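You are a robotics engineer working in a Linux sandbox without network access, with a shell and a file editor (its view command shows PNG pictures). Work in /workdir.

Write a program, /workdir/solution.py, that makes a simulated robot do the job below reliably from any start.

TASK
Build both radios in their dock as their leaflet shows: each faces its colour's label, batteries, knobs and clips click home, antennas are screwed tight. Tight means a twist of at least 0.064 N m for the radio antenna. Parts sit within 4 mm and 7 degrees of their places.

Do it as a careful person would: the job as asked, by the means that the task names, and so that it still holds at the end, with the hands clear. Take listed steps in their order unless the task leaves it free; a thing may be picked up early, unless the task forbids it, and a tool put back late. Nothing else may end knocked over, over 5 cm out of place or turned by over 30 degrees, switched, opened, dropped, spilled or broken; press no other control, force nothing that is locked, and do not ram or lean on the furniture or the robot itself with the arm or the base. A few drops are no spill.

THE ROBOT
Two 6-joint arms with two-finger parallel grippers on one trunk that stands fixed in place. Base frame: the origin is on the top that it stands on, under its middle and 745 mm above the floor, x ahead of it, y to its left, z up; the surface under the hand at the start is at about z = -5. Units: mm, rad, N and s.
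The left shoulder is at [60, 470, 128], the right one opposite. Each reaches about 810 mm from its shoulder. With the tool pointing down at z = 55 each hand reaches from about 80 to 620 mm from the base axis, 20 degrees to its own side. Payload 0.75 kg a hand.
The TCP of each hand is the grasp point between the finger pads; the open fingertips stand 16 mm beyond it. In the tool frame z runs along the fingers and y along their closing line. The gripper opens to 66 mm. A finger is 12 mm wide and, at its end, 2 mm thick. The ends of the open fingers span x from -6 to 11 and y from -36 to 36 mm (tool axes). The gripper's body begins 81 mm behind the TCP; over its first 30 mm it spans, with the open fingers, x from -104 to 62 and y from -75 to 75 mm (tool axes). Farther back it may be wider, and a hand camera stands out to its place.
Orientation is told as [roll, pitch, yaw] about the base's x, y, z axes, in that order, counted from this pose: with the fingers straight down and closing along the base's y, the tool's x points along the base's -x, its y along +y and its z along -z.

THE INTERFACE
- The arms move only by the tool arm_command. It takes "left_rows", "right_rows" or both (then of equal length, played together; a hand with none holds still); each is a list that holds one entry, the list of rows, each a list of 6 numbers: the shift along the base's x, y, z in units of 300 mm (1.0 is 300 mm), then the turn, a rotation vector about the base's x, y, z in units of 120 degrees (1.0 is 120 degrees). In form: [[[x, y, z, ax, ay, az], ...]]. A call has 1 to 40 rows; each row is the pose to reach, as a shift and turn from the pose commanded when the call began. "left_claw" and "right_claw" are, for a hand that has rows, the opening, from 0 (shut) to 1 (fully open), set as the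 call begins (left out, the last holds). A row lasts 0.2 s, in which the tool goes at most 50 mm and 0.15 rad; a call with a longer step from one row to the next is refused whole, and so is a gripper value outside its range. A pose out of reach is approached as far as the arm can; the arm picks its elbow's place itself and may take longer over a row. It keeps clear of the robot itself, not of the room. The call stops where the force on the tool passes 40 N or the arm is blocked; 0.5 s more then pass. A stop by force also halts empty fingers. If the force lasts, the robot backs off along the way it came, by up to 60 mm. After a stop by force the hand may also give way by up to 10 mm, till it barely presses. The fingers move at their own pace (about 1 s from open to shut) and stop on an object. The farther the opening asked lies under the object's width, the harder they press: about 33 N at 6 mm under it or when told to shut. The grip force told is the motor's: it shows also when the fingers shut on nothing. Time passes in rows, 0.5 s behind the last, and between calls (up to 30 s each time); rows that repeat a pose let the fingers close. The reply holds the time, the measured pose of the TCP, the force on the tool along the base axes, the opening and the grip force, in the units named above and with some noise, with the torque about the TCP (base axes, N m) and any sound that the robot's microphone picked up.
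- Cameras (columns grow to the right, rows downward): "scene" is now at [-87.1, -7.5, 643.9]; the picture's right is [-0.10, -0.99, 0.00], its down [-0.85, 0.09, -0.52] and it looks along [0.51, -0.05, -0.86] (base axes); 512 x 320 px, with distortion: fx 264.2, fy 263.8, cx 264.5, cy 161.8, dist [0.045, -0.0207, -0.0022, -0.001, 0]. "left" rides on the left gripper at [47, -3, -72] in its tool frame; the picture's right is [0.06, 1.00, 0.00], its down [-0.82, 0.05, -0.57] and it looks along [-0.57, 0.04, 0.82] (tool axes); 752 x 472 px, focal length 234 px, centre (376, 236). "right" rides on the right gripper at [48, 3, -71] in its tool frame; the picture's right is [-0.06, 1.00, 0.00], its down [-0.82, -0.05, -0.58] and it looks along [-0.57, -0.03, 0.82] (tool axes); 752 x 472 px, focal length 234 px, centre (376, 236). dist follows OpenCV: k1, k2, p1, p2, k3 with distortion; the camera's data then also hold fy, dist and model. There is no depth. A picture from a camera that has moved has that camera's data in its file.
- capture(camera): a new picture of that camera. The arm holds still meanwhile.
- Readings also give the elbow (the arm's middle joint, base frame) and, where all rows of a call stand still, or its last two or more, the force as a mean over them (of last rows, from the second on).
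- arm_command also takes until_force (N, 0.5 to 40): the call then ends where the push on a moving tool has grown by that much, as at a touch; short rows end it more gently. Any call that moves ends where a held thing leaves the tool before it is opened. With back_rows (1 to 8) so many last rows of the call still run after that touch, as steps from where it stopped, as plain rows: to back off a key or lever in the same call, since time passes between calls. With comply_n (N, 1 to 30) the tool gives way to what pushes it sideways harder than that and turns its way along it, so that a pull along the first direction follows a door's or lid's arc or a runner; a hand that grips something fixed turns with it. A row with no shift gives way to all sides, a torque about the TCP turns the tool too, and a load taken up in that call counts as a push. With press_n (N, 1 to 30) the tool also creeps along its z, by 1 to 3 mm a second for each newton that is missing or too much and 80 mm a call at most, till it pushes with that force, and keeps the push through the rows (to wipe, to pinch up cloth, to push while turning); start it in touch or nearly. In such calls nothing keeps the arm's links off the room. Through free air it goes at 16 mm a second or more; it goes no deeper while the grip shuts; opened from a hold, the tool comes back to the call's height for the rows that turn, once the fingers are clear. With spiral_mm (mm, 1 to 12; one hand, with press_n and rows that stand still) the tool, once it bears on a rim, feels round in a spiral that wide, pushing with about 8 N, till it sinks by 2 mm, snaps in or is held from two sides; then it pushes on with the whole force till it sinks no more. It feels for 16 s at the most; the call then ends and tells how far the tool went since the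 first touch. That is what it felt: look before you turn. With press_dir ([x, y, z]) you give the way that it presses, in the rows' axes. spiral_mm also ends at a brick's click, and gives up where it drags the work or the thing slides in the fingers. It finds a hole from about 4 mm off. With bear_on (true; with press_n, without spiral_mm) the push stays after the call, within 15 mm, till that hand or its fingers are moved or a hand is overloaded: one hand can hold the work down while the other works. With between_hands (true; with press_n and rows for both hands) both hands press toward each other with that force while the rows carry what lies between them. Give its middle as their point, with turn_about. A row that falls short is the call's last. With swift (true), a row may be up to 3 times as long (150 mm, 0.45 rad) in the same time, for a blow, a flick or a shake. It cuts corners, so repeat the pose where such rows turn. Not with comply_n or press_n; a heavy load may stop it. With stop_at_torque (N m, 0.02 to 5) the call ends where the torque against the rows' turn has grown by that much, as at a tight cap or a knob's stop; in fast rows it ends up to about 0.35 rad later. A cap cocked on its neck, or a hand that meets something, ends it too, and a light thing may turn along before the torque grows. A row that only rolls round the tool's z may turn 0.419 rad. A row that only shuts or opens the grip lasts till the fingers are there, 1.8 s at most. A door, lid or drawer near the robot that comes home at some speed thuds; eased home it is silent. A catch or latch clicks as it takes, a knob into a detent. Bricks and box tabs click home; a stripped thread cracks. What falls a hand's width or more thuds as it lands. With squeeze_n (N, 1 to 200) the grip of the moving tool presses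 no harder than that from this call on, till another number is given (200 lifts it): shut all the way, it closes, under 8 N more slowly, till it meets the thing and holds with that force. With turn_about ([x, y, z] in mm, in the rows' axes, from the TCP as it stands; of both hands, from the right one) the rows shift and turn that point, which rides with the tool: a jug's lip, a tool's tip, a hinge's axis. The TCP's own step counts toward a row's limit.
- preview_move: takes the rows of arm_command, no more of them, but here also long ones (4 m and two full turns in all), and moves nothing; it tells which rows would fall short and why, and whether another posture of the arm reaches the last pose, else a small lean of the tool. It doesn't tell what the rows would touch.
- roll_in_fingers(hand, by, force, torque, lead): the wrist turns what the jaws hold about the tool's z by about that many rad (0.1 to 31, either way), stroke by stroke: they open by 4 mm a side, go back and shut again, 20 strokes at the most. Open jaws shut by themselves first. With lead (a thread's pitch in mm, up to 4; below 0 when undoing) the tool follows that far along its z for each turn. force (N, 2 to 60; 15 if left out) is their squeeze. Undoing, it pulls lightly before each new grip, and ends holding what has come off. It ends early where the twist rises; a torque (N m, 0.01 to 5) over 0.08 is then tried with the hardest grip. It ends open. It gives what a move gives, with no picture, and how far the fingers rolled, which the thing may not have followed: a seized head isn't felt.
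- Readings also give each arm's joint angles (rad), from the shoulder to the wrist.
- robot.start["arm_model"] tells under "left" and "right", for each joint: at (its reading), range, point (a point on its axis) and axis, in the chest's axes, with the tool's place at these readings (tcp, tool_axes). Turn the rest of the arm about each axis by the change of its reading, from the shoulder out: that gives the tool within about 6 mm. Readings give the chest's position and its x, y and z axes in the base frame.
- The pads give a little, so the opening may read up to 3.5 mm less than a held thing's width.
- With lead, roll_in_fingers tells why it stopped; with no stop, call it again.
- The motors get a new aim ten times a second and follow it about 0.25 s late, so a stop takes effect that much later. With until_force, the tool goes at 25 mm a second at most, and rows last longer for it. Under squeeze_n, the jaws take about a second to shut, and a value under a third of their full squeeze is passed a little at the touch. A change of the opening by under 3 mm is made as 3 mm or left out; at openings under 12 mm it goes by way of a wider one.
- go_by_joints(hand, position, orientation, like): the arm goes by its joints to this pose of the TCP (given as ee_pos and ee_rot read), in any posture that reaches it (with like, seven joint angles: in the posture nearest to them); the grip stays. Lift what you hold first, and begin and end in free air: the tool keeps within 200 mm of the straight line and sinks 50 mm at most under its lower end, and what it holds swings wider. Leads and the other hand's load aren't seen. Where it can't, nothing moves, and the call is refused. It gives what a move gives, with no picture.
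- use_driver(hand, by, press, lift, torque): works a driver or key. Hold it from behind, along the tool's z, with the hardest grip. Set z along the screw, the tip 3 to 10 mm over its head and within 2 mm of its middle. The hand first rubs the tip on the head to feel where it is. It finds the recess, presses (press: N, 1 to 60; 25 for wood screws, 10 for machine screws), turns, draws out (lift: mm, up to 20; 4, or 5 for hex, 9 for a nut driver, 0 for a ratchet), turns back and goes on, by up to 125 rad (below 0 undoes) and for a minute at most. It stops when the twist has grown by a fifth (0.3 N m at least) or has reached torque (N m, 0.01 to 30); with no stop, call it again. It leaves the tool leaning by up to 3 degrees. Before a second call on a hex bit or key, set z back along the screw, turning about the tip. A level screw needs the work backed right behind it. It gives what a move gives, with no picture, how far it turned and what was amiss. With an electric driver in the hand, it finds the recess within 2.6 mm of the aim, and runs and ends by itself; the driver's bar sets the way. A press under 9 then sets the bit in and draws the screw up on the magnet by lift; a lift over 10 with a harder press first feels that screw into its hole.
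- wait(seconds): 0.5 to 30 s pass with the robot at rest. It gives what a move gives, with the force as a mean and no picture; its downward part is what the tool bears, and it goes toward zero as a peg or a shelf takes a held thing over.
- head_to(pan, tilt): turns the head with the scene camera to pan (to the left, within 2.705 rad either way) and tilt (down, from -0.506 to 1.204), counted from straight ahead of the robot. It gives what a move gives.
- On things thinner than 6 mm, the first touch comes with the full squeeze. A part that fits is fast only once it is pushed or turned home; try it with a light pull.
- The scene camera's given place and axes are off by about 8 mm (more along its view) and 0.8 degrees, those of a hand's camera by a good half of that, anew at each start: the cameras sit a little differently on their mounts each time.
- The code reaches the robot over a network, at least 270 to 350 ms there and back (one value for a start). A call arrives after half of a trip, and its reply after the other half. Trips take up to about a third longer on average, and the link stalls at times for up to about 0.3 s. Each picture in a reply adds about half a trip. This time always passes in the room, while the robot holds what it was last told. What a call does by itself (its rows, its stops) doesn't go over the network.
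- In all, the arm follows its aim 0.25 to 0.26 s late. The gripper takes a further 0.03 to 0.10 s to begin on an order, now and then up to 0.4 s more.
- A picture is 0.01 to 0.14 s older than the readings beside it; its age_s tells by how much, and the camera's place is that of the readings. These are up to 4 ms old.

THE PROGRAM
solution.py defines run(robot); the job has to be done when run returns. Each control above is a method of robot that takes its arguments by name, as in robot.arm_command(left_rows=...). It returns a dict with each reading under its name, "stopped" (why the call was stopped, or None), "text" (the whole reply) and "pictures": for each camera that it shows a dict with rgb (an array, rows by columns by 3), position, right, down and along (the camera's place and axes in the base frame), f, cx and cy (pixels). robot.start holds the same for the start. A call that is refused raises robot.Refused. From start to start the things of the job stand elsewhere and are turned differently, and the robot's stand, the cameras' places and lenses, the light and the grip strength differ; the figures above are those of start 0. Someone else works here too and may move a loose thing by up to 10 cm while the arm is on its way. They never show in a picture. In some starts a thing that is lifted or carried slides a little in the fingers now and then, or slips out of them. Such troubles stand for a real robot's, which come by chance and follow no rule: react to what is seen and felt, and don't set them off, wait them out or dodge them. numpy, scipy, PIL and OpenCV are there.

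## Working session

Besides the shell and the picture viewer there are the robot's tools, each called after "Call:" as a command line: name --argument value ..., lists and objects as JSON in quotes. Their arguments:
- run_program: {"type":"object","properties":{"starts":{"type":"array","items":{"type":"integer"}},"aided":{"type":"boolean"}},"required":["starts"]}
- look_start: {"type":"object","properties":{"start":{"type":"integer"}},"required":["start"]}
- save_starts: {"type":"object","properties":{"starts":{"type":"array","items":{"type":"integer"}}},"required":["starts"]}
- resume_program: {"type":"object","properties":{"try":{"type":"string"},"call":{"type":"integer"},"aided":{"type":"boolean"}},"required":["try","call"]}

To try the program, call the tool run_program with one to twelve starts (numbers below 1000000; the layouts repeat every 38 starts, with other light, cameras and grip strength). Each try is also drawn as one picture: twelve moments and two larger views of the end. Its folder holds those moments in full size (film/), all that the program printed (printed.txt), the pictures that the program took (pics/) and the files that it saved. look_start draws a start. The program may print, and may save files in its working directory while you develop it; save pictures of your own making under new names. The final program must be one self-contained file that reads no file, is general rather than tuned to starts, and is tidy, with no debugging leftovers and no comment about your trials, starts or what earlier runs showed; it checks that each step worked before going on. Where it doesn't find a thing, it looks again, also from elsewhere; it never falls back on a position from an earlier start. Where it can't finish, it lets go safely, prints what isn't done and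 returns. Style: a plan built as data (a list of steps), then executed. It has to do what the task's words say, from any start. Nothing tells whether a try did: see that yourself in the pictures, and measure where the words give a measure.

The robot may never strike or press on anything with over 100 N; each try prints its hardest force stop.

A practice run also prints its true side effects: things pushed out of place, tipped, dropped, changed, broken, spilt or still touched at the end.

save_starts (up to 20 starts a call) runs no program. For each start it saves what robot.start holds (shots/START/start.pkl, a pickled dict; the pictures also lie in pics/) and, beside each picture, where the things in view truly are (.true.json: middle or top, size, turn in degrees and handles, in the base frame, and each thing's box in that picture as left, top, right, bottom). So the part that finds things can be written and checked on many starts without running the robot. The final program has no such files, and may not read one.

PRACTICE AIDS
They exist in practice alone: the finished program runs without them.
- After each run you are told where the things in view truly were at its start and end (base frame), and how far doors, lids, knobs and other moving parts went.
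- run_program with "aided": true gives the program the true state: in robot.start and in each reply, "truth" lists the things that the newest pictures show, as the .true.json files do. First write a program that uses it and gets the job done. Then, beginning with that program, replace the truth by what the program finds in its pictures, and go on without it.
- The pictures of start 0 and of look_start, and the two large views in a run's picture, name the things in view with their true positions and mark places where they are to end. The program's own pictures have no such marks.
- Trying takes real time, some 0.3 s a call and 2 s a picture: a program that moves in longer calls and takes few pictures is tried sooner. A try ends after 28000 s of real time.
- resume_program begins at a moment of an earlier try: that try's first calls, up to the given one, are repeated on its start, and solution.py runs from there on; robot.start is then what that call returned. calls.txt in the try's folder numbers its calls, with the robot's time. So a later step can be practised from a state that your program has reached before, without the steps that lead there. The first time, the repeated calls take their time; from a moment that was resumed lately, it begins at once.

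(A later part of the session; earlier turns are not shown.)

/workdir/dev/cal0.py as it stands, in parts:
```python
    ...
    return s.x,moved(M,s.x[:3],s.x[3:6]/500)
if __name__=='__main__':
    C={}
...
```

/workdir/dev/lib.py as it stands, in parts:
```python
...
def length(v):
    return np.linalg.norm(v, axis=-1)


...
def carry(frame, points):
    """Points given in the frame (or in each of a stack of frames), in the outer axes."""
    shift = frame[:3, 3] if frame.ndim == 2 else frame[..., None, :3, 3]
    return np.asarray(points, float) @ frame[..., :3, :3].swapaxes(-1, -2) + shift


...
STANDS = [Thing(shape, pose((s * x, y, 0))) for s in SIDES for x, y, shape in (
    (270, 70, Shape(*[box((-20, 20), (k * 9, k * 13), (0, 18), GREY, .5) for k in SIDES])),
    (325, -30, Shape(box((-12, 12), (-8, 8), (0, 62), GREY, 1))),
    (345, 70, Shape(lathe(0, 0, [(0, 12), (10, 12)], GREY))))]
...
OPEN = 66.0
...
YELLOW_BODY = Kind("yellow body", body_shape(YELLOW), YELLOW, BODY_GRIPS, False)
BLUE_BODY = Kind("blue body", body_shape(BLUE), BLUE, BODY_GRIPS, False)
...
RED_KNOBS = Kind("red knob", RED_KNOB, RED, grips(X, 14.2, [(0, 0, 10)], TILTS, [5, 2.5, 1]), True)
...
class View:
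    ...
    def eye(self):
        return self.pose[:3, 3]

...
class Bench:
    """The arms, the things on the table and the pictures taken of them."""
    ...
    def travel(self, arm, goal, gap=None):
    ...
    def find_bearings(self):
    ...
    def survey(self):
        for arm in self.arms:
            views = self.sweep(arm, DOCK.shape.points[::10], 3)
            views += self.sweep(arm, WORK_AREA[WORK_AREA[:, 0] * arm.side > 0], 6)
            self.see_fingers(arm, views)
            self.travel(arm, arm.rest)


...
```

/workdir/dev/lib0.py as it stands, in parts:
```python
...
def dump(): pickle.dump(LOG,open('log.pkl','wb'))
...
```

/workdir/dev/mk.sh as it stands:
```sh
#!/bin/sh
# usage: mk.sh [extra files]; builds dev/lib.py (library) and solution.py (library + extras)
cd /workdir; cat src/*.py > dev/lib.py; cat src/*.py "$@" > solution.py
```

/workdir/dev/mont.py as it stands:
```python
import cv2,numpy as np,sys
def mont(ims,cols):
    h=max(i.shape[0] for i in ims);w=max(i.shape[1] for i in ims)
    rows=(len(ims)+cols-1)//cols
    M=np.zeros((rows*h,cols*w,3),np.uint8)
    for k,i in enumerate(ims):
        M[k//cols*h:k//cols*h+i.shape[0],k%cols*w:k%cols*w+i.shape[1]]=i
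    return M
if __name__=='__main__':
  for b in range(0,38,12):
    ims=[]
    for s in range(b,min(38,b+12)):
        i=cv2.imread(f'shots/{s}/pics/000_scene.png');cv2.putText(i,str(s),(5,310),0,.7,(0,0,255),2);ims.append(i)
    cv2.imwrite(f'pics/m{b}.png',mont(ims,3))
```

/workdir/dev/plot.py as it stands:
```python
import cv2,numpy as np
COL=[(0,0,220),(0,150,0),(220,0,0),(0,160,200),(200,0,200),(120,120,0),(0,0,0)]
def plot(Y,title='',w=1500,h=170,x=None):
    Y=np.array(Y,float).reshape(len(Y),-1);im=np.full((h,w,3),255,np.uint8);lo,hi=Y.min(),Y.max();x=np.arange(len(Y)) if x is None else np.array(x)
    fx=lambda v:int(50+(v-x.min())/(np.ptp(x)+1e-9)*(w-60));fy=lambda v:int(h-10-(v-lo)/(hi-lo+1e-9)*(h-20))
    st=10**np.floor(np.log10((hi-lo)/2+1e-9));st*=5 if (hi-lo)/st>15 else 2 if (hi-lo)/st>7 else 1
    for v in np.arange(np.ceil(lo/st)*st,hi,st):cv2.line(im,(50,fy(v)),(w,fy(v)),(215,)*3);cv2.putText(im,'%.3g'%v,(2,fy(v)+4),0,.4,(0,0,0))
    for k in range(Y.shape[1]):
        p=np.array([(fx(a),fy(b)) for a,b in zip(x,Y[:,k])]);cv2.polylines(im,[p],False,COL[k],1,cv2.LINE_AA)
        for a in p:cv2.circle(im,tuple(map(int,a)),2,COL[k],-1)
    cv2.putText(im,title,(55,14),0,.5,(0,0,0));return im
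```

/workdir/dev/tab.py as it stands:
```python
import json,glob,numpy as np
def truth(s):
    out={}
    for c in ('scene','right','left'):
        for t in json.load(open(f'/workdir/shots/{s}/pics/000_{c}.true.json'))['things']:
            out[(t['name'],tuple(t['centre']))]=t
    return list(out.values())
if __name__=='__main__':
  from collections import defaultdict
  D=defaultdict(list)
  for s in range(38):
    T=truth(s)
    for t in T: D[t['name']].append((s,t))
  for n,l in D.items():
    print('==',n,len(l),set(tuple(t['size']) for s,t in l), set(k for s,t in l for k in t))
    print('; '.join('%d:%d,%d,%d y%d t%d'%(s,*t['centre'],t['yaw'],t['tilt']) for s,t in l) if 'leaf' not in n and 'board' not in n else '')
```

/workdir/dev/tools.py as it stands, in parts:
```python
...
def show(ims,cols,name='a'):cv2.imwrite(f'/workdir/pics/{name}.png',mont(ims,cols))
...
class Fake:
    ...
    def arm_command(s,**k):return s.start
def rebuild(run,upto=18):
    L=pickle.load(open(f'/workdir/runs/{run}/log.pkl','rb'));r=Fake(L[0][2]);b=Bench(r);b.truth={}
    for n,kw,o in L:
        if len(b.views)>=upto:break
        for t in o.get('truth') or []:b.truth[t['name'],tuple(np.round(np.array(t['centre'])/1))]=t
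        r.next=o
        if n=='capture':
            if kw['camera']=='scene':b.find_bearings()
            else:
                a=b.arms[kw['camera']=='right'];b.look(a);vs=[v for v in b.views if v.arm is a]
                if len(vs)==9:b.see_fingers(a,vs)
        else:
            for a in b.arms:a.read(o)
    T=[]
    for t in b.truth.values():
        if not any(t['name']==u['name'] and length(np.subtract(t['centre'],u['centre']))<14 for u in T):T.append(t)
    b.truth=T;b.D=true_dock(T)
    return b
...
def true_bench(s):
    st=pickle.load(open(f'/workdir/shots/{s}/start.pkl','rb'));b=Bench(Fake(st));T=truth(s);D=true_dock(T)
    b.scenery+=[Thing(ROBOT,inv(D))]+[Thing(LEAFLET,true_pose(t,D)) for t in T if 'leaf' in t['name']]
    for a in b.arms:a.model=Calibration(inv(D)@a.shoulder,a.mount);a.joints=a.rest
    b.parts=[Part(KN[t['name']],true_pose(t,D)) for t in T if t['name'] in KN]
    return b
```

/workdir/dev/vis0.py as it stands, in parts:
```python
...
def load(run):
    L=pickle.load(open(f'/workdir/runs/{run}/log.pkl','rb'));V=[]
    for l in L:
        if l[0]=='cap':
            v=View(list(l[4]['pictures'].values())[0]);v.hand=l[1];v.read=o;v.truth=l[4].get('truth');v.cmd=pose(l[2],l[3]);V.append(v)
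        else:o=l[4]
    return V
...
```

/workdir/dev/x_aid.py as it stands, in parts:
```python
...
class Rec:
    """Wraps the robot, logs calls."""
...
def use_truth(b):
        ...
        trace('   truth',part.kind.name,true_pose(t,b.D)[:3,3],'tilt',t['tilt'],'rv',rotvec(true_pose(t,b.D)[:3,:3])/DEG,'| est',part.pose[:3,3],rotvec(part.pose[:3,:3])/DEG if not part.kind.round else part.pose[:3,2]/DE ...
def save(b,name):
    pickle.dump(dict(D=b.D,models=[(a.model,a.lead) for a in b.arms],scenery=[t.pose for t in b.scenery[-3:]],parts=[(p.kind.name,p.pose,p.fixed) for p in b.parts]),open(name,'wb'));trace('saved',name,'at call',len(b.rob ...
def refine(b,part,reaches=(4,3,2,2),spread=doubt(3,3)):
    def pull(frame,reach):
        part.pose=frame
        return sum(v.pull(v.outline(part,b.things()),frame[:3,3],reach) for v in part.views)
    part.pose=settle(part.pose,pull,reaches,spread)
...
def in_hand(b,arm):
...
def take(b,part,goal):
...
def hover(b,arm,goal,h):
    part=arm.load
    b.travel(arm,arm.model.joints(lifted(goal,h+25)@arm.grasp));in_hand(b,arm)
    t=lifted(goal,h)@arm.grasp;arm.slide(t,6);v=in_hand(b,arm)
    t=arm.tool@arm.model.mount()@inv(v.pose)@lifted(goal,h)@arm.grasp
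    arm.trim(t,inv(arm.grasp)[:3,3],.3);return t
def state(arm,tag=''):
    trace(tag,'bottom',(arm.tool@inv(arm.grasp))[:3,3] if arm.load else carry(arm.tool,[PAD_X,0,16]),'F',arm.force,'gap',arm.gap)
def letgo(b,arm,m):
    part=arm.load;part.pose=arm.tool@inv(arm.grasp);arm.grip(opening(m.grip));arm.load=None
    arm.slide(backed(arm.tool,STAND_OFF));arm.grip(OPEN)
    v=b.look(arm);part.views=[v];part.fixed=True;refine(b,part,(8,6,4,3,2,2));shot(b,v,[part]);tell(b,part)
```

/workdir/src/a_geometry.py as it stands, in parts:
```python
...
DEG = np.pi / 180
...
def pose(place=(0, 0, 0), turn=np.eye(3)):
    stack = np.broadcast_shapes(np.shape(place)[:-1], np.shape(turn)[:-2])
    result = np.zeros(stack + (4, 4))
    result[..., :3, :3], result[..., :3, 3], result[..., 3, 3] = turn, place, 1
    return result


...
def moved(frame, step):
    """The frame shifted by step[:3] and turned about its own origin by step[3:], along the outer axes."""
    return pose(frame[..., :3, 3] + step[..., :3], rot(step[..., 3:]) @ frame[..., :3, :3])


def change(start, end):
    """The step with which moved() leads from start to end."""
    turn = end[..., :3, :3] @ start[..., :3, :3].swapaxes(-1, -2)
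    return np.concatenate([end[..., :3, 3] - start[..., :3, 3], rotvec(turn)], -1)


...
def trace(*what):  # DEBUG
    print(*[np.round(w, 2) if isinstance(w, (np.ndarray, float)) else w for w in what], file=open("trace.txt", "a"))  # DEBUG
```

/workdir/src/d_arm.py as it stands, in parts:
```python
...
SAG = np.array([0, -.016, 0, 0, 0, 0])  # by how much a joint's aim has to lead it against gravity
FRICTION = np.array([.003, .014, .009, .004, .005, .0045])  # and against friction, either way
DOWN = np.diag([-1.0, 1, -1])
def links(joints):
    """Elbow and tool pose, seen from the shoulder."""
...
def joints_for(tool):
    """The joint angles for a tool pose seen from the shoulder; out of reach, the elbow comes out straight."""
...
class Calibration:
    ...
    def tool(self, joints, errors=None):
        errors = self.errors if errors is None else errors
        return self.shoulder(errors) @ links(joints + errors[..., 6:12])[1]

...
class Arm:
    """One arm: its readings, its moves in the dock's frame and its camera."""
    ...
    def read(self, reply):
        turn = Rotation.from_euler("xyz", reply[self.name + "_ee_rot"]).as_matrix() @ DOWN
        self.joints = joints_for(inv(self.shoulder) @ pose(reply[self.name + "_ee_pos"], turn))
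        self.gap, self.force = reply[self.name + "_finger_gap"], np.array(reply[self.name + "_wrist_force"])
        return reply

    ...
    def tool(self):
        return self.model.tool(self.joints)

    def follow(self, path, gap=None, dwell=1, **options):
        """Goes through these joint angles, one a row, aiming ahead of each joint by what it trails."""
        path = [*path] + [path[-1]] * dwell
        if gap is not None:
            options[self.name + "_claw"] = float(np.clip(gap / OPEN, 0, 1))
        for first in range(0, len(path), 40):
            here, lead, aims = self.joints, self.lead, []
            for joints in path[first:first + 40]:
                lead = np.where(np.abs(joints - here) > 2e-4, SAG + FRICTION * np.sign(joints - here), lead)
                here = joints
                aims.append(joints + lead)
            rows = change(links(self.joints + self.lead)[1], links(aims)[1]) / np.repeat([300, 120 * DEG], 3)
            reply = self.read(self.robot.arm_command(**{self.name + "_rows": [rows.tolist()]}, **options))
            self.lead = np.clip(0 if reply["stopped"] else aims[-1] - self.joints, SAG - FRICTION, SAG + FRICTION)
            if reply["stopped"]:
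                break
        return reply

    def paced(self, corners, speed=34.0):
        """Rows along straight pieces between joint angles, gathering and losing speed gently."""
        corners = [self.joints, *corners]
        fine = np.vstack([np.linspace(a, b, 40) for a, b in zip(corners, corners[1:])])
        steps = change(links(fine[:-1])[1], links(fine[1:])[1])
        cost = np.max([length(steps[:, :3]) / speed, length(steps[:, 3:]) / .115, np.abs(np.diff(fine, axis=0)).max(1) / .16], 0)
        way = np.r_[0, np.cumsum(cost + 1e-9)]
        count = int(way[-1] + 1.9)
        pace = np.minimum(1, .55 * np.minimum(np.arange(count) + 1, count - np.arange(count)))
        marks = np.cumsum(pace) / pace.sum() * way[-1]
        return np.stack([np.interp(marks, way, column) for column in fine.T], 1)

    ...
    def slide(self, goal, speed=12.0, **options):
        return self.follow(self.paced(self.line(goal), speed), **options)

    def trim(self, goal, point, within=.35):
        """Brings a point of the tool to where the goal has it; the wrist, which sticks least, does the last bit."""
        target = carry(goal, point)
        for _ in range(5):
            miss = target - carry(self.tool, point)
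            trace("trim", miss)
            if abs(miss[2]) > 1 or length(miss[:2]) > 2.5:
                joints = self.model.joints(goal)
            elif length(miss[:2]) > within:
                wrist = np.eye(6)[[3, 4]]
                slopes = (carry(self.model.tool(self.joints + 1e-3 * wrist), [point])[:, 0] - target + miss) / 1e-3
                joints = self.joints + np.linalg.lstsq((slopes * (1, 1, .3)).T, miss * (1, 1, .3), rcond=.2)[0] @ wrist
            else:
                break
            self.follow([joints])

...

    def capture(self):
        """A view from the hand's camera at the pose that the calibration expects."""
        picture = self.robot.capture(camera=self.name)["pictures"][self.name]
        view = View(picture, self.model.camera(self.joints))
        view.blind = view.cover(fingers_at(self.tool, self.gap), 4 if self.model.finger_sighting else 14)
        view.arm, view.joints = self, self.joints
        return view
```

```bash
cd /workdir/dev && cat > t_cmd.py <<'E'
from tools import *
def seq(run,side):
    L=pickle.load(open(f'/workdir/runs/{run}/log.pkl','rb'));a=Arm(Fake(L[0][2]),side);C=links(a.joints)[1];out=[]
    for i,(n,kw,o) in enumerate(L):
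        if a.name+'_rows' in kw:
            r=np.array(kw[a.name+'_rows'][0])*np.repeat([300,120*DEG],3);c0=joints_for(C);q0=a.joints;path=joints_for(moved(C,r));C=moved(C,r[-1]);a.read(o)
            out.append((i,len(r),o['time_s'],joints_for(C)-c0,a.joints-q0,joints_for(C)-a.joints,a.joints,a.force,np.array(o[a.name+'_moment']),path))
    return out
if __name__=='__main__':
    f=lambda v:' '.join('%5.0f'%x for x in v*1000)
    for i,n,t,dc,dq,e,q,F,M,_ in seq(sys.argv[1],int(sys.argv[2])):print('%3d %2d %5.1f'%(i,n,t),'dc',f(dc),'| dq',f(dq),'| e',f(e))
E
python t_cmd.py 013_start5 1
```

```text
  2  7   4.4 dc    -5  -424    60    -0   338    -8 | dq     0  -411    42    -0   340     0 | e    -5   -12    18     0    -2    -8
 23 21  70.0 dc  1261  1115 -1007  -212  -294  1438 | dq  1263  1117  -995  -226  -281  1429 | e    -7   -15     6    15   -15     0
 25 32  78.0 dc  -206   -62    10   429   -22 -3531 | dq  -217   -32    -8   451   -11 -3526 | e     3   -44    24    -7   -27    -5
 27 24  84.3 dc    -3  -495   820   -82  -435  2333 | dq     2  -523   846   -96  -466  2333 | e    -2   -16    -2     7     5    -5
 29 11  88.3 dc  -355  -207   250   -97   722  -552 | dq  -363  -213   242   -86   725  -560 | e     7   -10     6    -4     2     3
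 31 31  96.0 dc   787   -81    52  -227  -585 -2328 | dq   784   -68    36  -219  -548 -2339 | e    10   -23    22   -12   -35    14
 33 16 100.6 dc  -921   210  -229   147   308   453 | dq  -922   204  -220   146   293   451 | e    11   -17    13   -11   -20    16
 35  8 103.6 dc  -212  -664   614   -15  -323  -397 | dq  -208  -654   605   -17  -317  -388 | e     7   -27    21    -9   -26     7
 37 31 111.2 dc   536   937  -924   530   481  3495 | dq   543   905  -896   502   454  3507 | e    -0     6    -7    19     2    -5
 39  9 114.5 dc   538  -344   360  -528    76   531 | dq   546  -319   344  -520    81   533 | e    -9   -19     9    11    -2    -7
 41 14 118.7 dc -1418  -401    54    58    79 -1439 | dq -1427  -408    54    68    73 -1445 | e     1   -12     9     1     4    -1
 81 13 192.3 dc   664   652  -217    51  -431  1502 | dq   656   663  -226    42  -405  1490 | e     9   -24    19    10   -22    10
 83  4 194.8 dc    12   -12    70    -9   -74    16 | dq    14    -1    70    -9   -80    22 | e     7   -34    19    11   -15     5
 84  2 196.0 dc    -6    -8     1     8    10    -9 | dq     0    -5     2     5    -0     0 | e     1   -37    18    13    -5    -4
 85  2 197.2 dc    -3    -3   -18    -8     7    -5 | dq    -1    -1   -10    -5    14    -8 | e    -1   -39    10    10   -11    -1
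 86  2 198.5 dc    -2    -2    18    -0   -10     9 | dq    -1    -2     5    -1    -4     5 | e    -1   -39    23    10   -17     3
 87  2 199.8 dc    -0    28     4     8    -3    -9 | dq    -1    -1     8     4    -4    -3 | e    -1   -10    19    15   -16    -3
 88  2 201.0 dc    -0     0    -0    -7    -6    -0 | dq    -4     5    -1    -2    -6    -3 | e     4   -14    20     9   -15    -1
 89  7 203.3 dc     7    30    64    -1   -87     8 | dq     6    27    65    -2   -83     1 | e     4   -11    20    10   -19     6
 90  2 204.5 dc    -6   -28   -18     8    -2     3 | dq    -1    -8   -11     5    -3    13 | e    -1   -32    13    13   -18    -4
 91  2 205.8 dc    -0    28    18    -8    10   -10 | dq     1     4    17    -6     2    -3 | e    -2    -7    14    12   -10   -11
 92  2 207.0 dc    -1     2   -18     8   -10    -8 | dq    -1     4   -10     8    -1   -14 | e    -2    -9     6    13   -19    -5
 93  2 208.3 dc    -0    -0    -0    -9    11     0 | dq    -0     1    -1    -9     3     2 | e    -2   -10     7    12   -10    -7
 94  2 209.5 dc     0    -0     0     9     2    -0 | dq    -1     1    -2    10     5    -6 | e    -1   -11    10    11   -14    -1
 95  6 211.8 dc     0     0     0     0     0     0 | dq     0     1    -1    -0     1     0 | e    -1   -13    10    11   -15    -2
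 96  7 214.0 dc     0   -78  -137    -9   184    14 | dq    -2   -49  -139    -6   187    11 | e     1   -42    13     8   -18     2
 98 37 222.9 dc   428   252  -368   -40   137 -3426 | dq   413   232  -371   -18   142 -3432 | e    16   -22    16   -14   -23     7
100  6 225.6 dc    -7   -22   107    10  -121    12 | dq    -2     1   100     6  -116     5 | e    11   -45    23   -10   -27    14
102  2 227.4 dc     0   -20     8     2    -4   -15 | dq    -0   -21     8     2    -4   -11 | e    12   -44    22   -10   -27    10
103 21 232.5 dc     0     0     0     0     0     0 | dq    -2    -4    91    -1  -107     2 | e    14   -40   -69    -9    80     8
105  6 236.2 dc     0     0     0     0     0     0 | dq    -0    -0     0    -0     0     2 | e    14   -39   -69    -9    80     6
106  7 238.4 dc     1   -18  -147     0   160    -2 | dq    -0   -15  -102     1   128    -6 | e    14   -43  -113   -10   112    11
107  6 240.5 dc     0     0     0     0     0     0 | dq     0     0     0     0     0     0 | e    14   -43  -113   -10   112    11
109 30 247.9 dc -1092  -773   473   -27   354  1920 | dq -1067  -833   503   -36   340  1936 | e   -11    17  -143    -1   126    -6
```

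```bash
cd /workdir && cat > dev/x2.py <<'E'
def run(robot):
    robot=Rec(robot);rng=np.random.default_rng(1)
    try:
        a=Arm(robot,1);C=[links(a.joints)[1]]
        def go(path):
            P=links(np.array(path))[1];rows=change(C[0],P)/np.repeat([300,120*DEG],3);C[0]=P[-1]
            a.read(robot.arm_command(right_rows=[rows.tolist()]));return (path[-1]-a.joints)*1000
        q=joints_for(pose((220,400,30),DOWN));go(a.paced([q]))
        d=np.array([1,1,1,1,-1,1])*.001
        def test(name,amp,n,dw,N=10,far=False):
            E=[]
            for k in range(N):
                t=q+rng.uniform(-.004,.004,6)
                if far:go(a.paced([q+rng.uniform(-.4,.4,6)*[1,.2,.2,1,.5,2]-[.3,.3,0,0,0,0]]));go(a.paced([q]))
                E.append(go([t-d*amp]*2+[t-d*amp*(1-(i+1)/n) for i in range(n)]+[t]*dw))
            trace(name,'mean',np.mean(E,0),'sd',np.std(E,0))
            if far or name=='A':trace(np.array(E).round(0))
        amp=np.array([25,55,45,35,35,35])
        test('A',amp,3,1);test('fast',amp,1,1);test('slow',amp,10,1);test('dwell',amp,3,8);test('big',amp*2,3,1);test('small',amp*.6,3,1);test('neg',-amp,3,1);test('negfast',-amp,1,1)
        test('far',amp,3,1,8,True)
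    finally:
        pickle.dump(robot.log,open('log.pkl','wb'))
E
sh dev/mk.sh dev/x_aid.py dev/x2.py
```

```text
(no output)
```

Call:
run_program --starts '[2]' --aided true

```text
start 2: the program crashed; ended at 112 s after 42 calls; force stops 0; side effects: none; picture: runs/014_start2/film.png
truly, at the start (base frame, mm): yellow radio body middle [289.0, 203.0, 61.0], turned -27.0 degrees; blue radio body middle [155.0, -353.0, 61.0], turned 8.0 degrees; battery pack middle [215.0, 166.0, 10.0], turned 59.0 degrees; grey channel knob middle [345.0, 349.0, 9.0], turned 141.0 degrees; red volume knob middle [191.0, 296.0, 1.0], turned 44.0 degrees; belt clip middle [315.0, 276.0, 6.0], turned 90.0 degrees; radio antenna middle [382.0, 318.0, 45.0], turned -95.0 degrees; battery pack middle [240.0, -175.0, 10.0], turned -31.0 degrees; grey channel knob middle [196.0, -29.0, 9.0], turned -127.0 degrees; red volume knob middle [373.0, -319.0, 11.0], turned -33.0 degrees; belt clip middle [404.0, -183.0, 4.0], turned 159.0 degrees; radio antenna middle [322.0, -370.0, 45.0], turned -95.0 degrees; radio leaflet middle [558.0, -287.0, 125.0], turned -93.0 degrees; sauce pump leaflet middle [614.0, 177.0, 125.0], turned -95.0 degrees
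truly, at the end (base frame, mm): yellow radio body middle [289.0, 203.0, 61.0], turned -27.0 degrees; blue radio body middle [155.0, -353.0, 61.0], turned 8.0 degrees; battery pack middle [215.0, 166.0, 10.0], turned 59.0 degrees; grey channel knob middle [345.0, 349.0, 9.0], turned 141.0 degrees; red volume knob middle [191.0, 296.0, 1.0], turned 44.0 degrees; belt clip middle [315.0, 276.0, 6.0], turned 90.0 degrees; radio antenna middle [382.0, 318.0, 45.0], turned -95.0 degrees; battery pack middle [240.0, -175.0, 10.0], turned -31.0 degrees; grey channel knob middle [196.0, -29.0, 9.0], turned -127.0 degrees; red volume knob middle [373.0, -319.0, 11.0], turned -33.0 degrees; belt clip middle [404.0, -183.0, 4.0], turned 159.0 degrees; radio antenna middle [322.0, -370.0, 45.0], turned -95.0 degrees; twin radio dock middle [282.0, -20.0, 23.0], turned -95.0 degrees; white parts board middle [292.0, -21.0, 28.0], turned -95.0 degrees; radio leaflet middle [558.0, -287.0, 125.0], turned -93.0 degrees; sauce pump leaflet middle [614.0, 177.0, 125.0], turned -95.0 degrees
Traceback (most recent call last):
  File "solution.py", line 1059, in run
    test('A',amp,3,1);test('fast',amp,1,1);test('slow',amp,10,1);test('dwell',amp,3,8);test('big',amp*2,3,1);test('small',amp*.6,3,1);test('neg',-amp,3,1);test('negfast',-amp,1,1)
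                                                                                       ~~~~^^^^^^^^^^^^^^^^^
  File "solution.py", line 1055, in test
    E.append(go([t-d*amp]*2+[t-d*amp*(1-(i+1)/n) for i in range(n)]+[t]*dw))
             ~~^^^^^^^^^^^^^^^^^^^^^^^^^^^^^^^^^^^^^^^^^^^^^^^^^^^^^^^^^^^^
  File "solution.py", line 1047, in go
    a.read(robot.arm_command(right_rows=[rows.tolist()]));return (path[-1]-a.joints)*1000
           ~~~~~~~~~~~~~~~~~^^^^^^^^^^^^^^^^^^^^^^^^^^^^
  File "solution.py", line 965, in f
    o=getattr(s._r,n)(**kw);s.log.append((n,kw,o))
Refused: row 1 steps farther than a row can; nothing moved
```

```bash
cd /workdir; cat runs/014_start2/trace.txt
```

```text
A mean [-5.56  5.87  0.72 16.7  -5.74 -7.77] sd [2.15 2.19 3.35 1.92 2.66 2.75]
[[ -8.  11.  -7.  18.  -0. -10.]
 [ -2.   7.  -2.  14.  -5.  -6.]
 [ -6.   6.   3.  18.  -6. -10.]
 [ -4.   3.   7.  17. -10.  -7.]
 [ -7.   4.   1.  15.  -8.  -9.]
 [ -9.   5.   2.  20.  -4. -13.]
 [ -3.   4.   3.  13.  -8.  -6.]
 [ -6.   5.  -0.  16.  -3.  -9.]
 [ -4.   7.   0.  18.  -5.  -6.]
 [ -5.   8.   0.  18.  -8.  -2.]]
fast mean [-6.69  9.25 -5.48 16.45 -3.1  -4.68] sd [2.72 4.22 4.81 1.91 2.97 3.29]
slow mean [-6.76  6.44 -1.33 18.26 -2.82 -7.57] sd [1.45 1.66 2.93 3.19 2.71 2.18]
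dwell mean [-6.41  6.21 -1.95 16.43 -3.11 -8.68] sd [2.03 2.08 3.85 1.28 3.35 2.01]
```

```bash
cd /workdir/dev && python -c "
from t_cmd import *
from plot import plot
S=seq('014_start2',1)
E=np.array([change(links(s[6])[1],links(s[6]+s[5])[1]) for s in S])*[1,1,1,1000,1000,1000]
print(E[1:].std(0));print(np.corrcoef(E[1:].T));print([np.corrcoef(E[1:-1,k],E[2:,k])[0,1].round(2) for k in range(6)])
ims=[plot(E[:,:3],'014 pos'),plot(E[:,3:],'014 rot')]
for r in('008_start2','009_start2'):
    L=[l for l in pickle.load(open(f'../runs/{r}/log.pkl','rb')) if l[0]=='go'];D=[]
    for l in L:
        D.append(change(pose(l[4][l[1]+'_ee_pos'],Rotation.from_euler('xyz',l[4][l[1]+'_ee_rot']).as_matrix()@DOWN),pose(l[2],l[3]))*[1,1,1,1000,1000,1000])
    D=np.array(D);P=np.array([l[2] for l in L]);ims+=[plot((P-np.median(P,0))[2:150],r+' cmd'),plot(D[2:150,:3],r+' err')]
show(ims,1)
"; sed -n '/^def run/,$p' ../runs/009_start2/solution.py
```

```text
[0.81 0.76 0.77 2.04 2.28 2.6 ]
[[ 1.   -0.07  0.02  0.24  0.06 -0.33]
 [-0.07  1.   -0.17 -0.03 -0.   -0.21]
 [ 0.02 -0.17  1.    0.17 -0.28  0.18]
 [ 0.24 -0.03  0.17  1.    0.09 -0.  ]
 [ 0.06 -0.   -0.28  0.09  1.   -0.24]
 [-0.33 -0.21  0.18 -0.   -0.24  1.  ]]
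[np.float64(0.28), np.float64(0.27), np.float64(0.11), np.float64(0.06), np.float64(0.07), np.float64(0.27)]
def run(robot):
    A=Arm(robot,'right');A.R=R0
    LOG.append(('start','left',0,0,robot.start))
    try:
        A.go([330,-150,220],R0,claw=1,hold=0)
        q=ik(A.p,A.R,'right');s=np.array([1,1,-1,1,1,1])
        for rep in range(2):
            goq(A,q-.06*s,hold=0)
            for k in range(40):goq(A,q+.001*k*s,hold=0)
        for rep in range(8):
            goq(A,q-.06*s,hold=0);goq(A,q,hold=0)
        for rep in range(8):
            goq(A,q-.06*s,hold=0);play(A,[fk(q-d*s,'right') for d in (.03,.02,.014,.01,.008,.006,.004,.003,.002,.001,0)],hold=0)
    finally: dump()
```

View /workdir/pics/a.png

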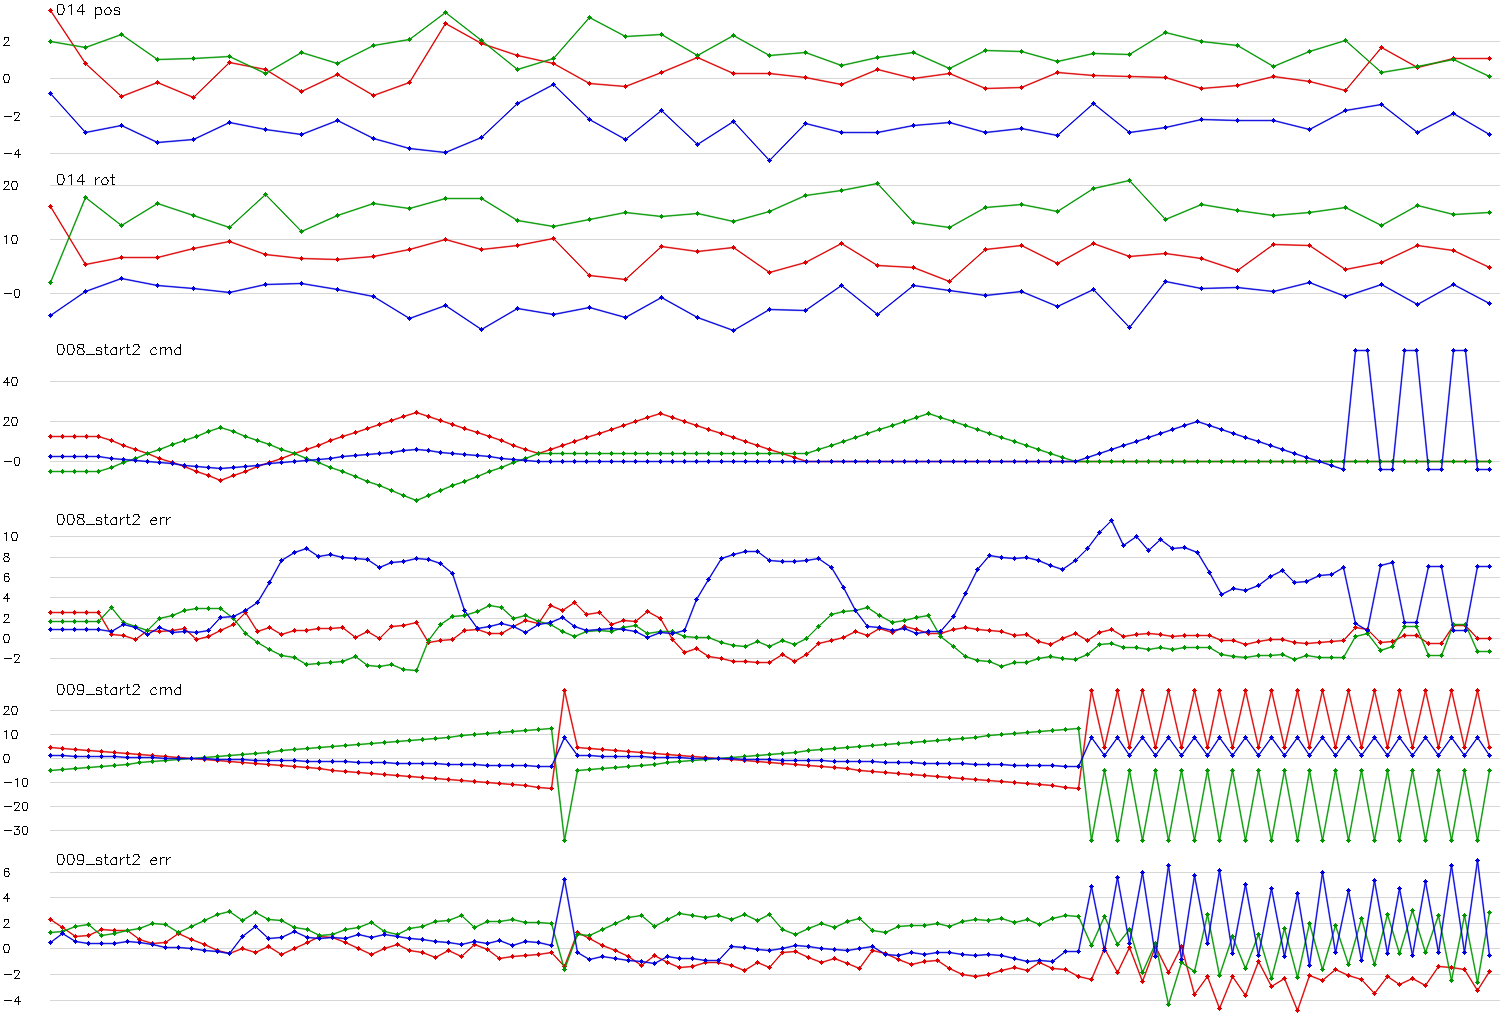

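```bash
cd /workdir && cat > dev/x2.py <<'E'
def run(robot):
    robot=Rec(robot);rng=np.random.default_rng(1)
    try:
        a=Arm(robot,1)
        q=joints_for(pose((220,400,50),DOWN));a.follow(a.paced([q]))
        def test(name,step,n=1,N=16,dw=1,**kw):
            E=[];Q=[]
            for k in range(N+2):
                r=np.array([np.array(step)*(-1)**k*(i+1)/n for i in list(range(n))+[n-1]*dw])/np.repeat([300,120*DEG*1000],3)
                a.read(robot.arm_command(right_rows=[r.tolist()],**kw));E.append(change(links(q)[1],links(a.joints)[1])*np.repeat([1,1000],3));Q.append(a.joints*1000)
            E=np.array(E[2:]).reshape(-1,2,6);Q=np.array(Q[2:]).reshape(-1,2,6)
            trace('%-10s'%name,'travel',(E[:,0]-E[:,1]).mean(0),'sd',np.sqrt(E.var(0,ddof=1).mean(0)),'sdq',np.sqrt(Q.var(0,ddof=1).mean(0)))
        test('z.02',[0,0,.02,0,0,0],N=8);test('z.02x10',[0,0,.02,0,0,0],10,N=8);test('z.2',[0,0,.2,0,0,0],N=10);test('z.6',[0,0,.6,0,0,0],N=10);test('z2',[0,0,2,0,0,0]);test('z6',[0,0,6,0,0,0]);test('z6x20',[0,0,6,0,0,0],20);test('z20',[0,0,20,0,0,0],2)
        test('z6uf',[0,0,6,0,0,0],until_force=20);test('xyz12',[12,-4,12,0,0,0],2);test('r4',[0,0,0,4,0,0]);test('r40',[0,0,0,40,0,40])
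    finally:
        pickle.dump(robot.log,open('log.pkl','wb'))
E
sh dev/mk.sh dev/x_aid.py dev/x2.py
```

```text
(no output)
```

Call:
run_program --starts '[2]' --aided true

```text
start 2: the program ran to its end; ended at 341 s after 189 calls; force stops 0; side effects: none; picture: runs/015_start2/film.png
truly, at the start (base frame, mm): yellow radio body middle [289.0, 203.0, 61.0], turned -27.0 degrees; blue radio body middle [155.0, -353.0, 61.0], turned 8.0 degrees; battery pack middle [215.0, 166.0, 10.0], turned 59.0 degrees; grey channel knob middle [345.0, 349.0, 9.0], turned 141.0 degrees; red volume knob middle [191.0, 296.0, 1.0], turned 44.0 degrees; belt clip middle [315.0, 276.0, 6.0], turned 90.0 degrees; radio antenna middle [382.0, 318.0, 45.0], turned -95.0 degrees; battery pack middle [240.0, -175.0, 10.0], turned -31.0 degrees; grey channel knob middle [196.0, -29.0, 9.0], turned -127.0 degrees; red volume knob middle [373.0, -319.0, 11.0], turned -33.0 degrees; belt clip middle [404.0, -183.0, 4.0], turned 159.0 degrees; radio antenna middle [322.0, -370.0, 45.0], turned -95.0 degrees; radio leaflet middle [558.0, -287.0, 125.0], turned -93.0 degrees; sauce pump leaflet middle [614.0, 177.0, 125.0], turned -95.0 degrees
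truly, at the end (base frame, mm): yellow radio body middle [289.0, 203.0, 61.0], turned -27.0 degrees; blue radio body middle [155.0, -353.0, 61.0], turned 8.0 degrees; battery pack middle [215.0, 166.0, 10.0], turned 59.0 degrees; grey channel knob middle [345.0, 349.0, 9.0], turned 141.0 degrees; red volume knob middle [191.0, 296.0, 1.0], turned 44.0 degrees; belt clip middle [315.0, 276.0, 6.0], turned 90.0 degrees; radio antenna middle [382.0, 318.0, 45.0], turned -95.0 degrees; battery pack middle [240.0, -175.0, 10.0], turned -31.0 degrees; grey channel knob middle [196.0, -29.0, 9.0], turned -127.0 degrees; red volume knob middle [373.0, -319.0, 11.0], turned -33.0 degrees; belt clip middle [404.0, -183.0, 4.0], turned 159.0 degrees; radio antenna middle [322.0, -370.0, 45.0], turned -95.0 degrees; twin radio dock middle [282.0, -20.0, 23.0], turned -95.0 degrees; white parts board middle [292.0, -21.0, 28.0], turned -95.0 degrees; radio leaflet middle [558.0, -287.0, 125.0], turned -93.0 degrees; sauce pump leaflet middle [614.0, 177.0, 125.0], turned -95.0 degrees
```

```bash
cd /workdir; cat runs/015_start2/trace.txt
```

```text
z.02       travel [0. 0. 0. 0. 0. 0.] sd [0. 0. 0. 0. 0. 0.] sdq [0. 0. 0. 0. 0. 0.]
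z.02x10    travel [0. 0. 0. 0. 0. 0.] sd [0. 0. 0. 0. 0. 0.] sdq [0. 0. 0. 0. 0. 0.]
z.2        travel [-0.   0.   0.  -0.4 -0.  -0. ] sd [0. 0. 0. 1. 0. 0.] sdq [0.21 0.66 1.   0.47 1.23 0.22]
z.6        travel [0. 0. 0. 0. 0. 0.] sd [0.   0.   0.   0.89 0.   0.  ] sdq [0.19 0.59 0.89 0.42 1.1  0.2 ]
z2         travel [-0.03 -0.14  0.15 -0.5   0.5  -0.  ] sd [0.29 0.35 0.41 1.96 0.66 0.01] sdq [0.62 0.67 1.79 0.7  1.87 0.65]
z6         travel [-0.75 -1.52  1.77 -7.25  3.88 -0.04] sd [0.14 0.3  0.79 1.55 0.77 0.01] sdq [0.28 0.6  2.8  0.33 2.07 0.27]
z6x20      travel [-0.55 -1.17  1.86 -6.    3.38 -0.03] sd [0.17 0.32 0.71 1.36 0.96 0.01] sdq [0.32 0.62 2.88 0.38 2.41 0.32]
z20        travel [-0.45 -1.16 16.25 -5.12  2.76 -0.03] sd [0.21 0.38 1.13 1.73 0.73 0.01] sdq [0.34 1.28 3.76 0.57 2.39 0.36]
z6uf       travel [-0.71 -1.43  1.75 -7.25  4.   -0.29] sd [0.2  0.26 0.6  1.35 0.8  1.05] sdq [0.42 0.72 2.09 0.41 1.45 1.38]
xyz12      travel [ 9.95 -5.   12.11  1.86 -1.   -3.99] sd [0.27 0.47 1.08 1.9  1.03 0.64] sdq [0.92 0.67 3.55 0.69 2.49 1.12]
r4         travel [ 0.04 -0.04  0.    0.   -0.    0.25] sd [0.16 0.14 0.   0.   0.   0.98] sdq [0.44 0.25 0.38 0.   0.14 1.43]
r40        travel [ 0.33  2.88 -6.14 19.35  4.64 37.05] sd [0.36 0.32 0.53 1.33 1.23 2.56] sdq [0.84 0.86 2.57 1.41 2.19 3.18]
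```

```bash
cd /workdir
python - <<'E'
p='src/d_arm.py';s=open(p).read()
s=s.replace("FRICTION = np.array([.003, .014, .009, .004, .005, .0045])","FRICTION = np.array([.0015, .010, .004, .0015, .003, .002])")
a=s.index("        path = [*path] + [path[-1]] * dwell");b=s.index("    def paced")
s=s[:a]+'''        if gap is not None:
            options[self.name + "_claw"] = float(np.clip(gap / OPEN, 0, 1))
        steps = np.diff([self.joints, *path], axis=0)
        aims = path + SAG + FRICTION * np.sign(steps) * (np.abs(steps) > 5e-4)
        aims = np.vstack([aims] + [aims[-1]] * dwell)
        for batch in np.split(aims, range(40, len(aims), 40)):
            rows = change(links(self.joints + self.lead)[1], links(batch)[1]) / np.repeat([300, 120 * DEG], 3)
            reply = self.read(self.robot.arm_command(**{self.name + "_rows": [rows.tolist()]}, **options))
            self.lead = np.clip(0 if reply["stopped"] else batch[-1] - self.joints, SAG - FRICTION, SAG + FRICTION)
            if reply["stopped"]:
                return reply
        sliding = np.abs(steps[-2:].sum(0)) > 2 * FRICTION + .005
        self.lead = np.where(sliding, aims[-1] - path[-1], self.lead)
        return reply

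    def stay(self, rows, gap=None, **options):
        if gap is not None:
            options[self.name + "_claw"] = float(np.clip(gap / OPEN, 0, 1))
        return self.read(self.robot.arm_command(**{self.name + "_rows": [[[0] * 6] * rows]}, **options))

'''+s[b:]
a=s.index("    def trim");b=s.index("    def capture")
s=s[:a]+'''    def trim(self, goal, point, within=.4, height=1.0):
        """Brings a point of the tool to where the goal has it; the outer joints, which stick least, do the last bit."""
        target, outer = carry(goal, point), np.eye(6)[2:5]
        for _ in range(8):
            miss = target - carry(self.tool, point)
            trace("trim", miss, change(self.tool, goal)[3:] / DEG)
            if length(miss[:2]) > 3.5 or length(change(self.tool, goal)[3:]) > 1.5 * DEG:
                self.slide(goal)
            elif length(miss[:2]) > within or abs(miss[2]) > height:
                slopes = (carry(self.model.tool(self.joints + 1e-3 * outer), [point])[:, 0] - target + miss) / 1e-3
                used = slice(0 if abs(miss[2]) > .7 * height or abs(goal[2, 2]) < .9 else 1, 3)
                weight = np.array([1, 1, .5])
                step = np.linalg.lstsq((slopes[used] * weight).T, miss * weight, rcond=.1)[0] @ outer[used]
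                self.follow([self.joints + .8 * step])
            else:
                break

    def grip(self, gap, **options):
        return self.stay(2, gap, **options)

'''+s[b:]
open(p,'w').write(s)
p='dev/x_aid.py';s=open(p).read()
a=s.index("def save(");b=s.index("def refine")
s=s[:a]+'''import sys,types
_m=types.ModuleType('lib');_m.__dict__.update({k:v for k,v in globals().items() if not k.startswith('__')});sys.modules['lib']=_m
for _v in list(_m.__dict__.values()):
    if isinstance(_v,type) and _v.__module__ in('<run_path>','__main__'):_v.__module__='lib'
def _named(robot):
    d={k:v for k,v in _m.__dict__.items() if isinstance(v,(Shape,Thing,Kind))};d.update({'STAND%d'%i:t for i,t in enumerate(STANDS)});d['robot']=robot;return d
def save(b,name):
    ids={id(v):k for k,v in _named(b.robot).items()}
    class P(pickle.Pickler):
        def persistent_id(s,o):return ids.get(id(o))
    with open(name,'wb') as f:P(f).dump((b,b.robot.start))
    trace('saved',name,'at call',len(b.robot.log)-1)
def restore(robot,name):
    class U(pickle.Unpickler):
        def persistent_load(s,k):return _named(robot)[k]
    b,robot.start=U(open(name,'rb')).load();return b
'''+s[b:]
open(p,'w').write(s)
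E
cat > dev/x1.py <<'E'
def run(robot):
    robot=Rec(robot)
    try:
        b=Bench(robot);b.find_bearings();b.survey();use_truth(b)
        for p in b.parts:refine(b,p)
        for kind,x in((YELLOW_BODY,-50),(BLUE_BODY,50)):
            part=[p for p in b.parts if p.kind is kind][0]
            arm,goal,m=take(b,part,pose((x,0,20)))
            t=hover(b,arm,goal,22+6);state(arm)
            o=arm.stay(10,press_n=4);state(arm,'press')
            in_hand(b,arm);letgo(b,arm,m);b.travel(arm,arm.rest)
        save(b,'state.pkl')
        body=part
        part=[p for p in b.parts if p.kind is RED_KNOBS and p.pose[1,3]>0][0]
        arm,goal,m=take(b,part,body.pose@pose((19.3,-9,110)));b.m=m
        t=hover(b,arm,goal,8+5);state(arm)
        save(b,'state2.pkl')
        for n in(2,5,10,15,20):
            o=arm.stay(8,press_n=n);state(arm,'press %d'%n)
        in_hand(b,arm);letgo(b,arm,m)
    finally:
        pickle.dump(robot.log,open('log.pkl','wb'))
E
sh dev/mk.sh dev/x_aid.py dev/x1.py
```

```text
(no output)
```

Call:
run_program --starts '[5]' --aided true

```text
start 5: the program ran to its end; ended at 318 s after 148 calls; force stops 0; side effects: none; picture: runs/016_start5/film.png
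truly, at the start (base frame, mm): yellow radio body middle [437.0, 197.0, 62.0], turned -18.0 degrees; blue radio body middle [361.0, -205.0, 62.0], turned 43.0 degrees; battery pack middle [400.0, -39.0, 11.0], turned -42.0 degrees; grey channel knob middle [431.0, 271.0, 10.0], turned 45.0 degrees; red volume knob middle [190.0, 152.0, 0.0], turned -94.0 degrees; belt clip middle [416.0, 80.0, 7.0], turned 33.0 degrees; radio antenna middle [404.0, 329.0, 46.0], turned -97.0 degrees; battery pack middle [347.0, -315.0, 42.0], turned 40.0 degrees; grey channel knob middle [156.0, -344.0, 10.0], turned -26.0 degrees; red volume knob middle [385.0, 9.0, 12.0], turned -61.0 degrees; belt clip middle [270.0, -362.0, 7.0], turned 111.0 degrees; radio antenna middle [321.0, -356.0, 46.0], turned -97.0 degrees; radio leaflet middle [549.0, -313.0, 126.0], turned -93.0 degrees; sauce pump leaflet middle [632.0, 180.0, 126.0], turned -97.0 degrees
truly, at the end (base frame, mm): yellow radio body middle [300.0, 45.0, 82.0], turned -97.0 degrees; blue radio body middle [288.0, -54.0, 82.0], turned -97.0 degrees; battery pack middle [400.0, -39.0, 11.0], turned -42.0 degrees; grey channel knob middle [431.0, 271.0, 10.0], turned 45.0 degrees; red volume knob middle [190.0, 152.0, 0.0], turned -94.0 degrees; belt clip middle [416.0, 80.0, 7.0], turned 33.0 degrees; radio antenna middle [404.0, 329.0, 46.0], turned -97.0 degrees; battery pack middle [347.0, -315.0, 42.0], turned 40.0 degrees; grey channel knob middle [156.0, -344.0, 10.0], turned -26.0 degrees; red volume knob middle [277.0, -72.0, 143.0], turned -110.0 degrees; belt clip middle [270.0, -362.0, 7.0], turned 111.0 degrees; radio antenna middle [321.0, -356.0, 46.0], turned -97.0 degrees; twin radio dock middle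 [293.0, -5.0, 24.0], turned -97.0 degrees; white parts board middle [303.0, -6.0, 29.0], turned -97.0 degrees; radio leaflet middle [549.0, -313.0, 126.0], turned -93.0 degrees; sauce pump leaflet middle [632.0, 180.0, 126.0], turned -97.0 degrees
```

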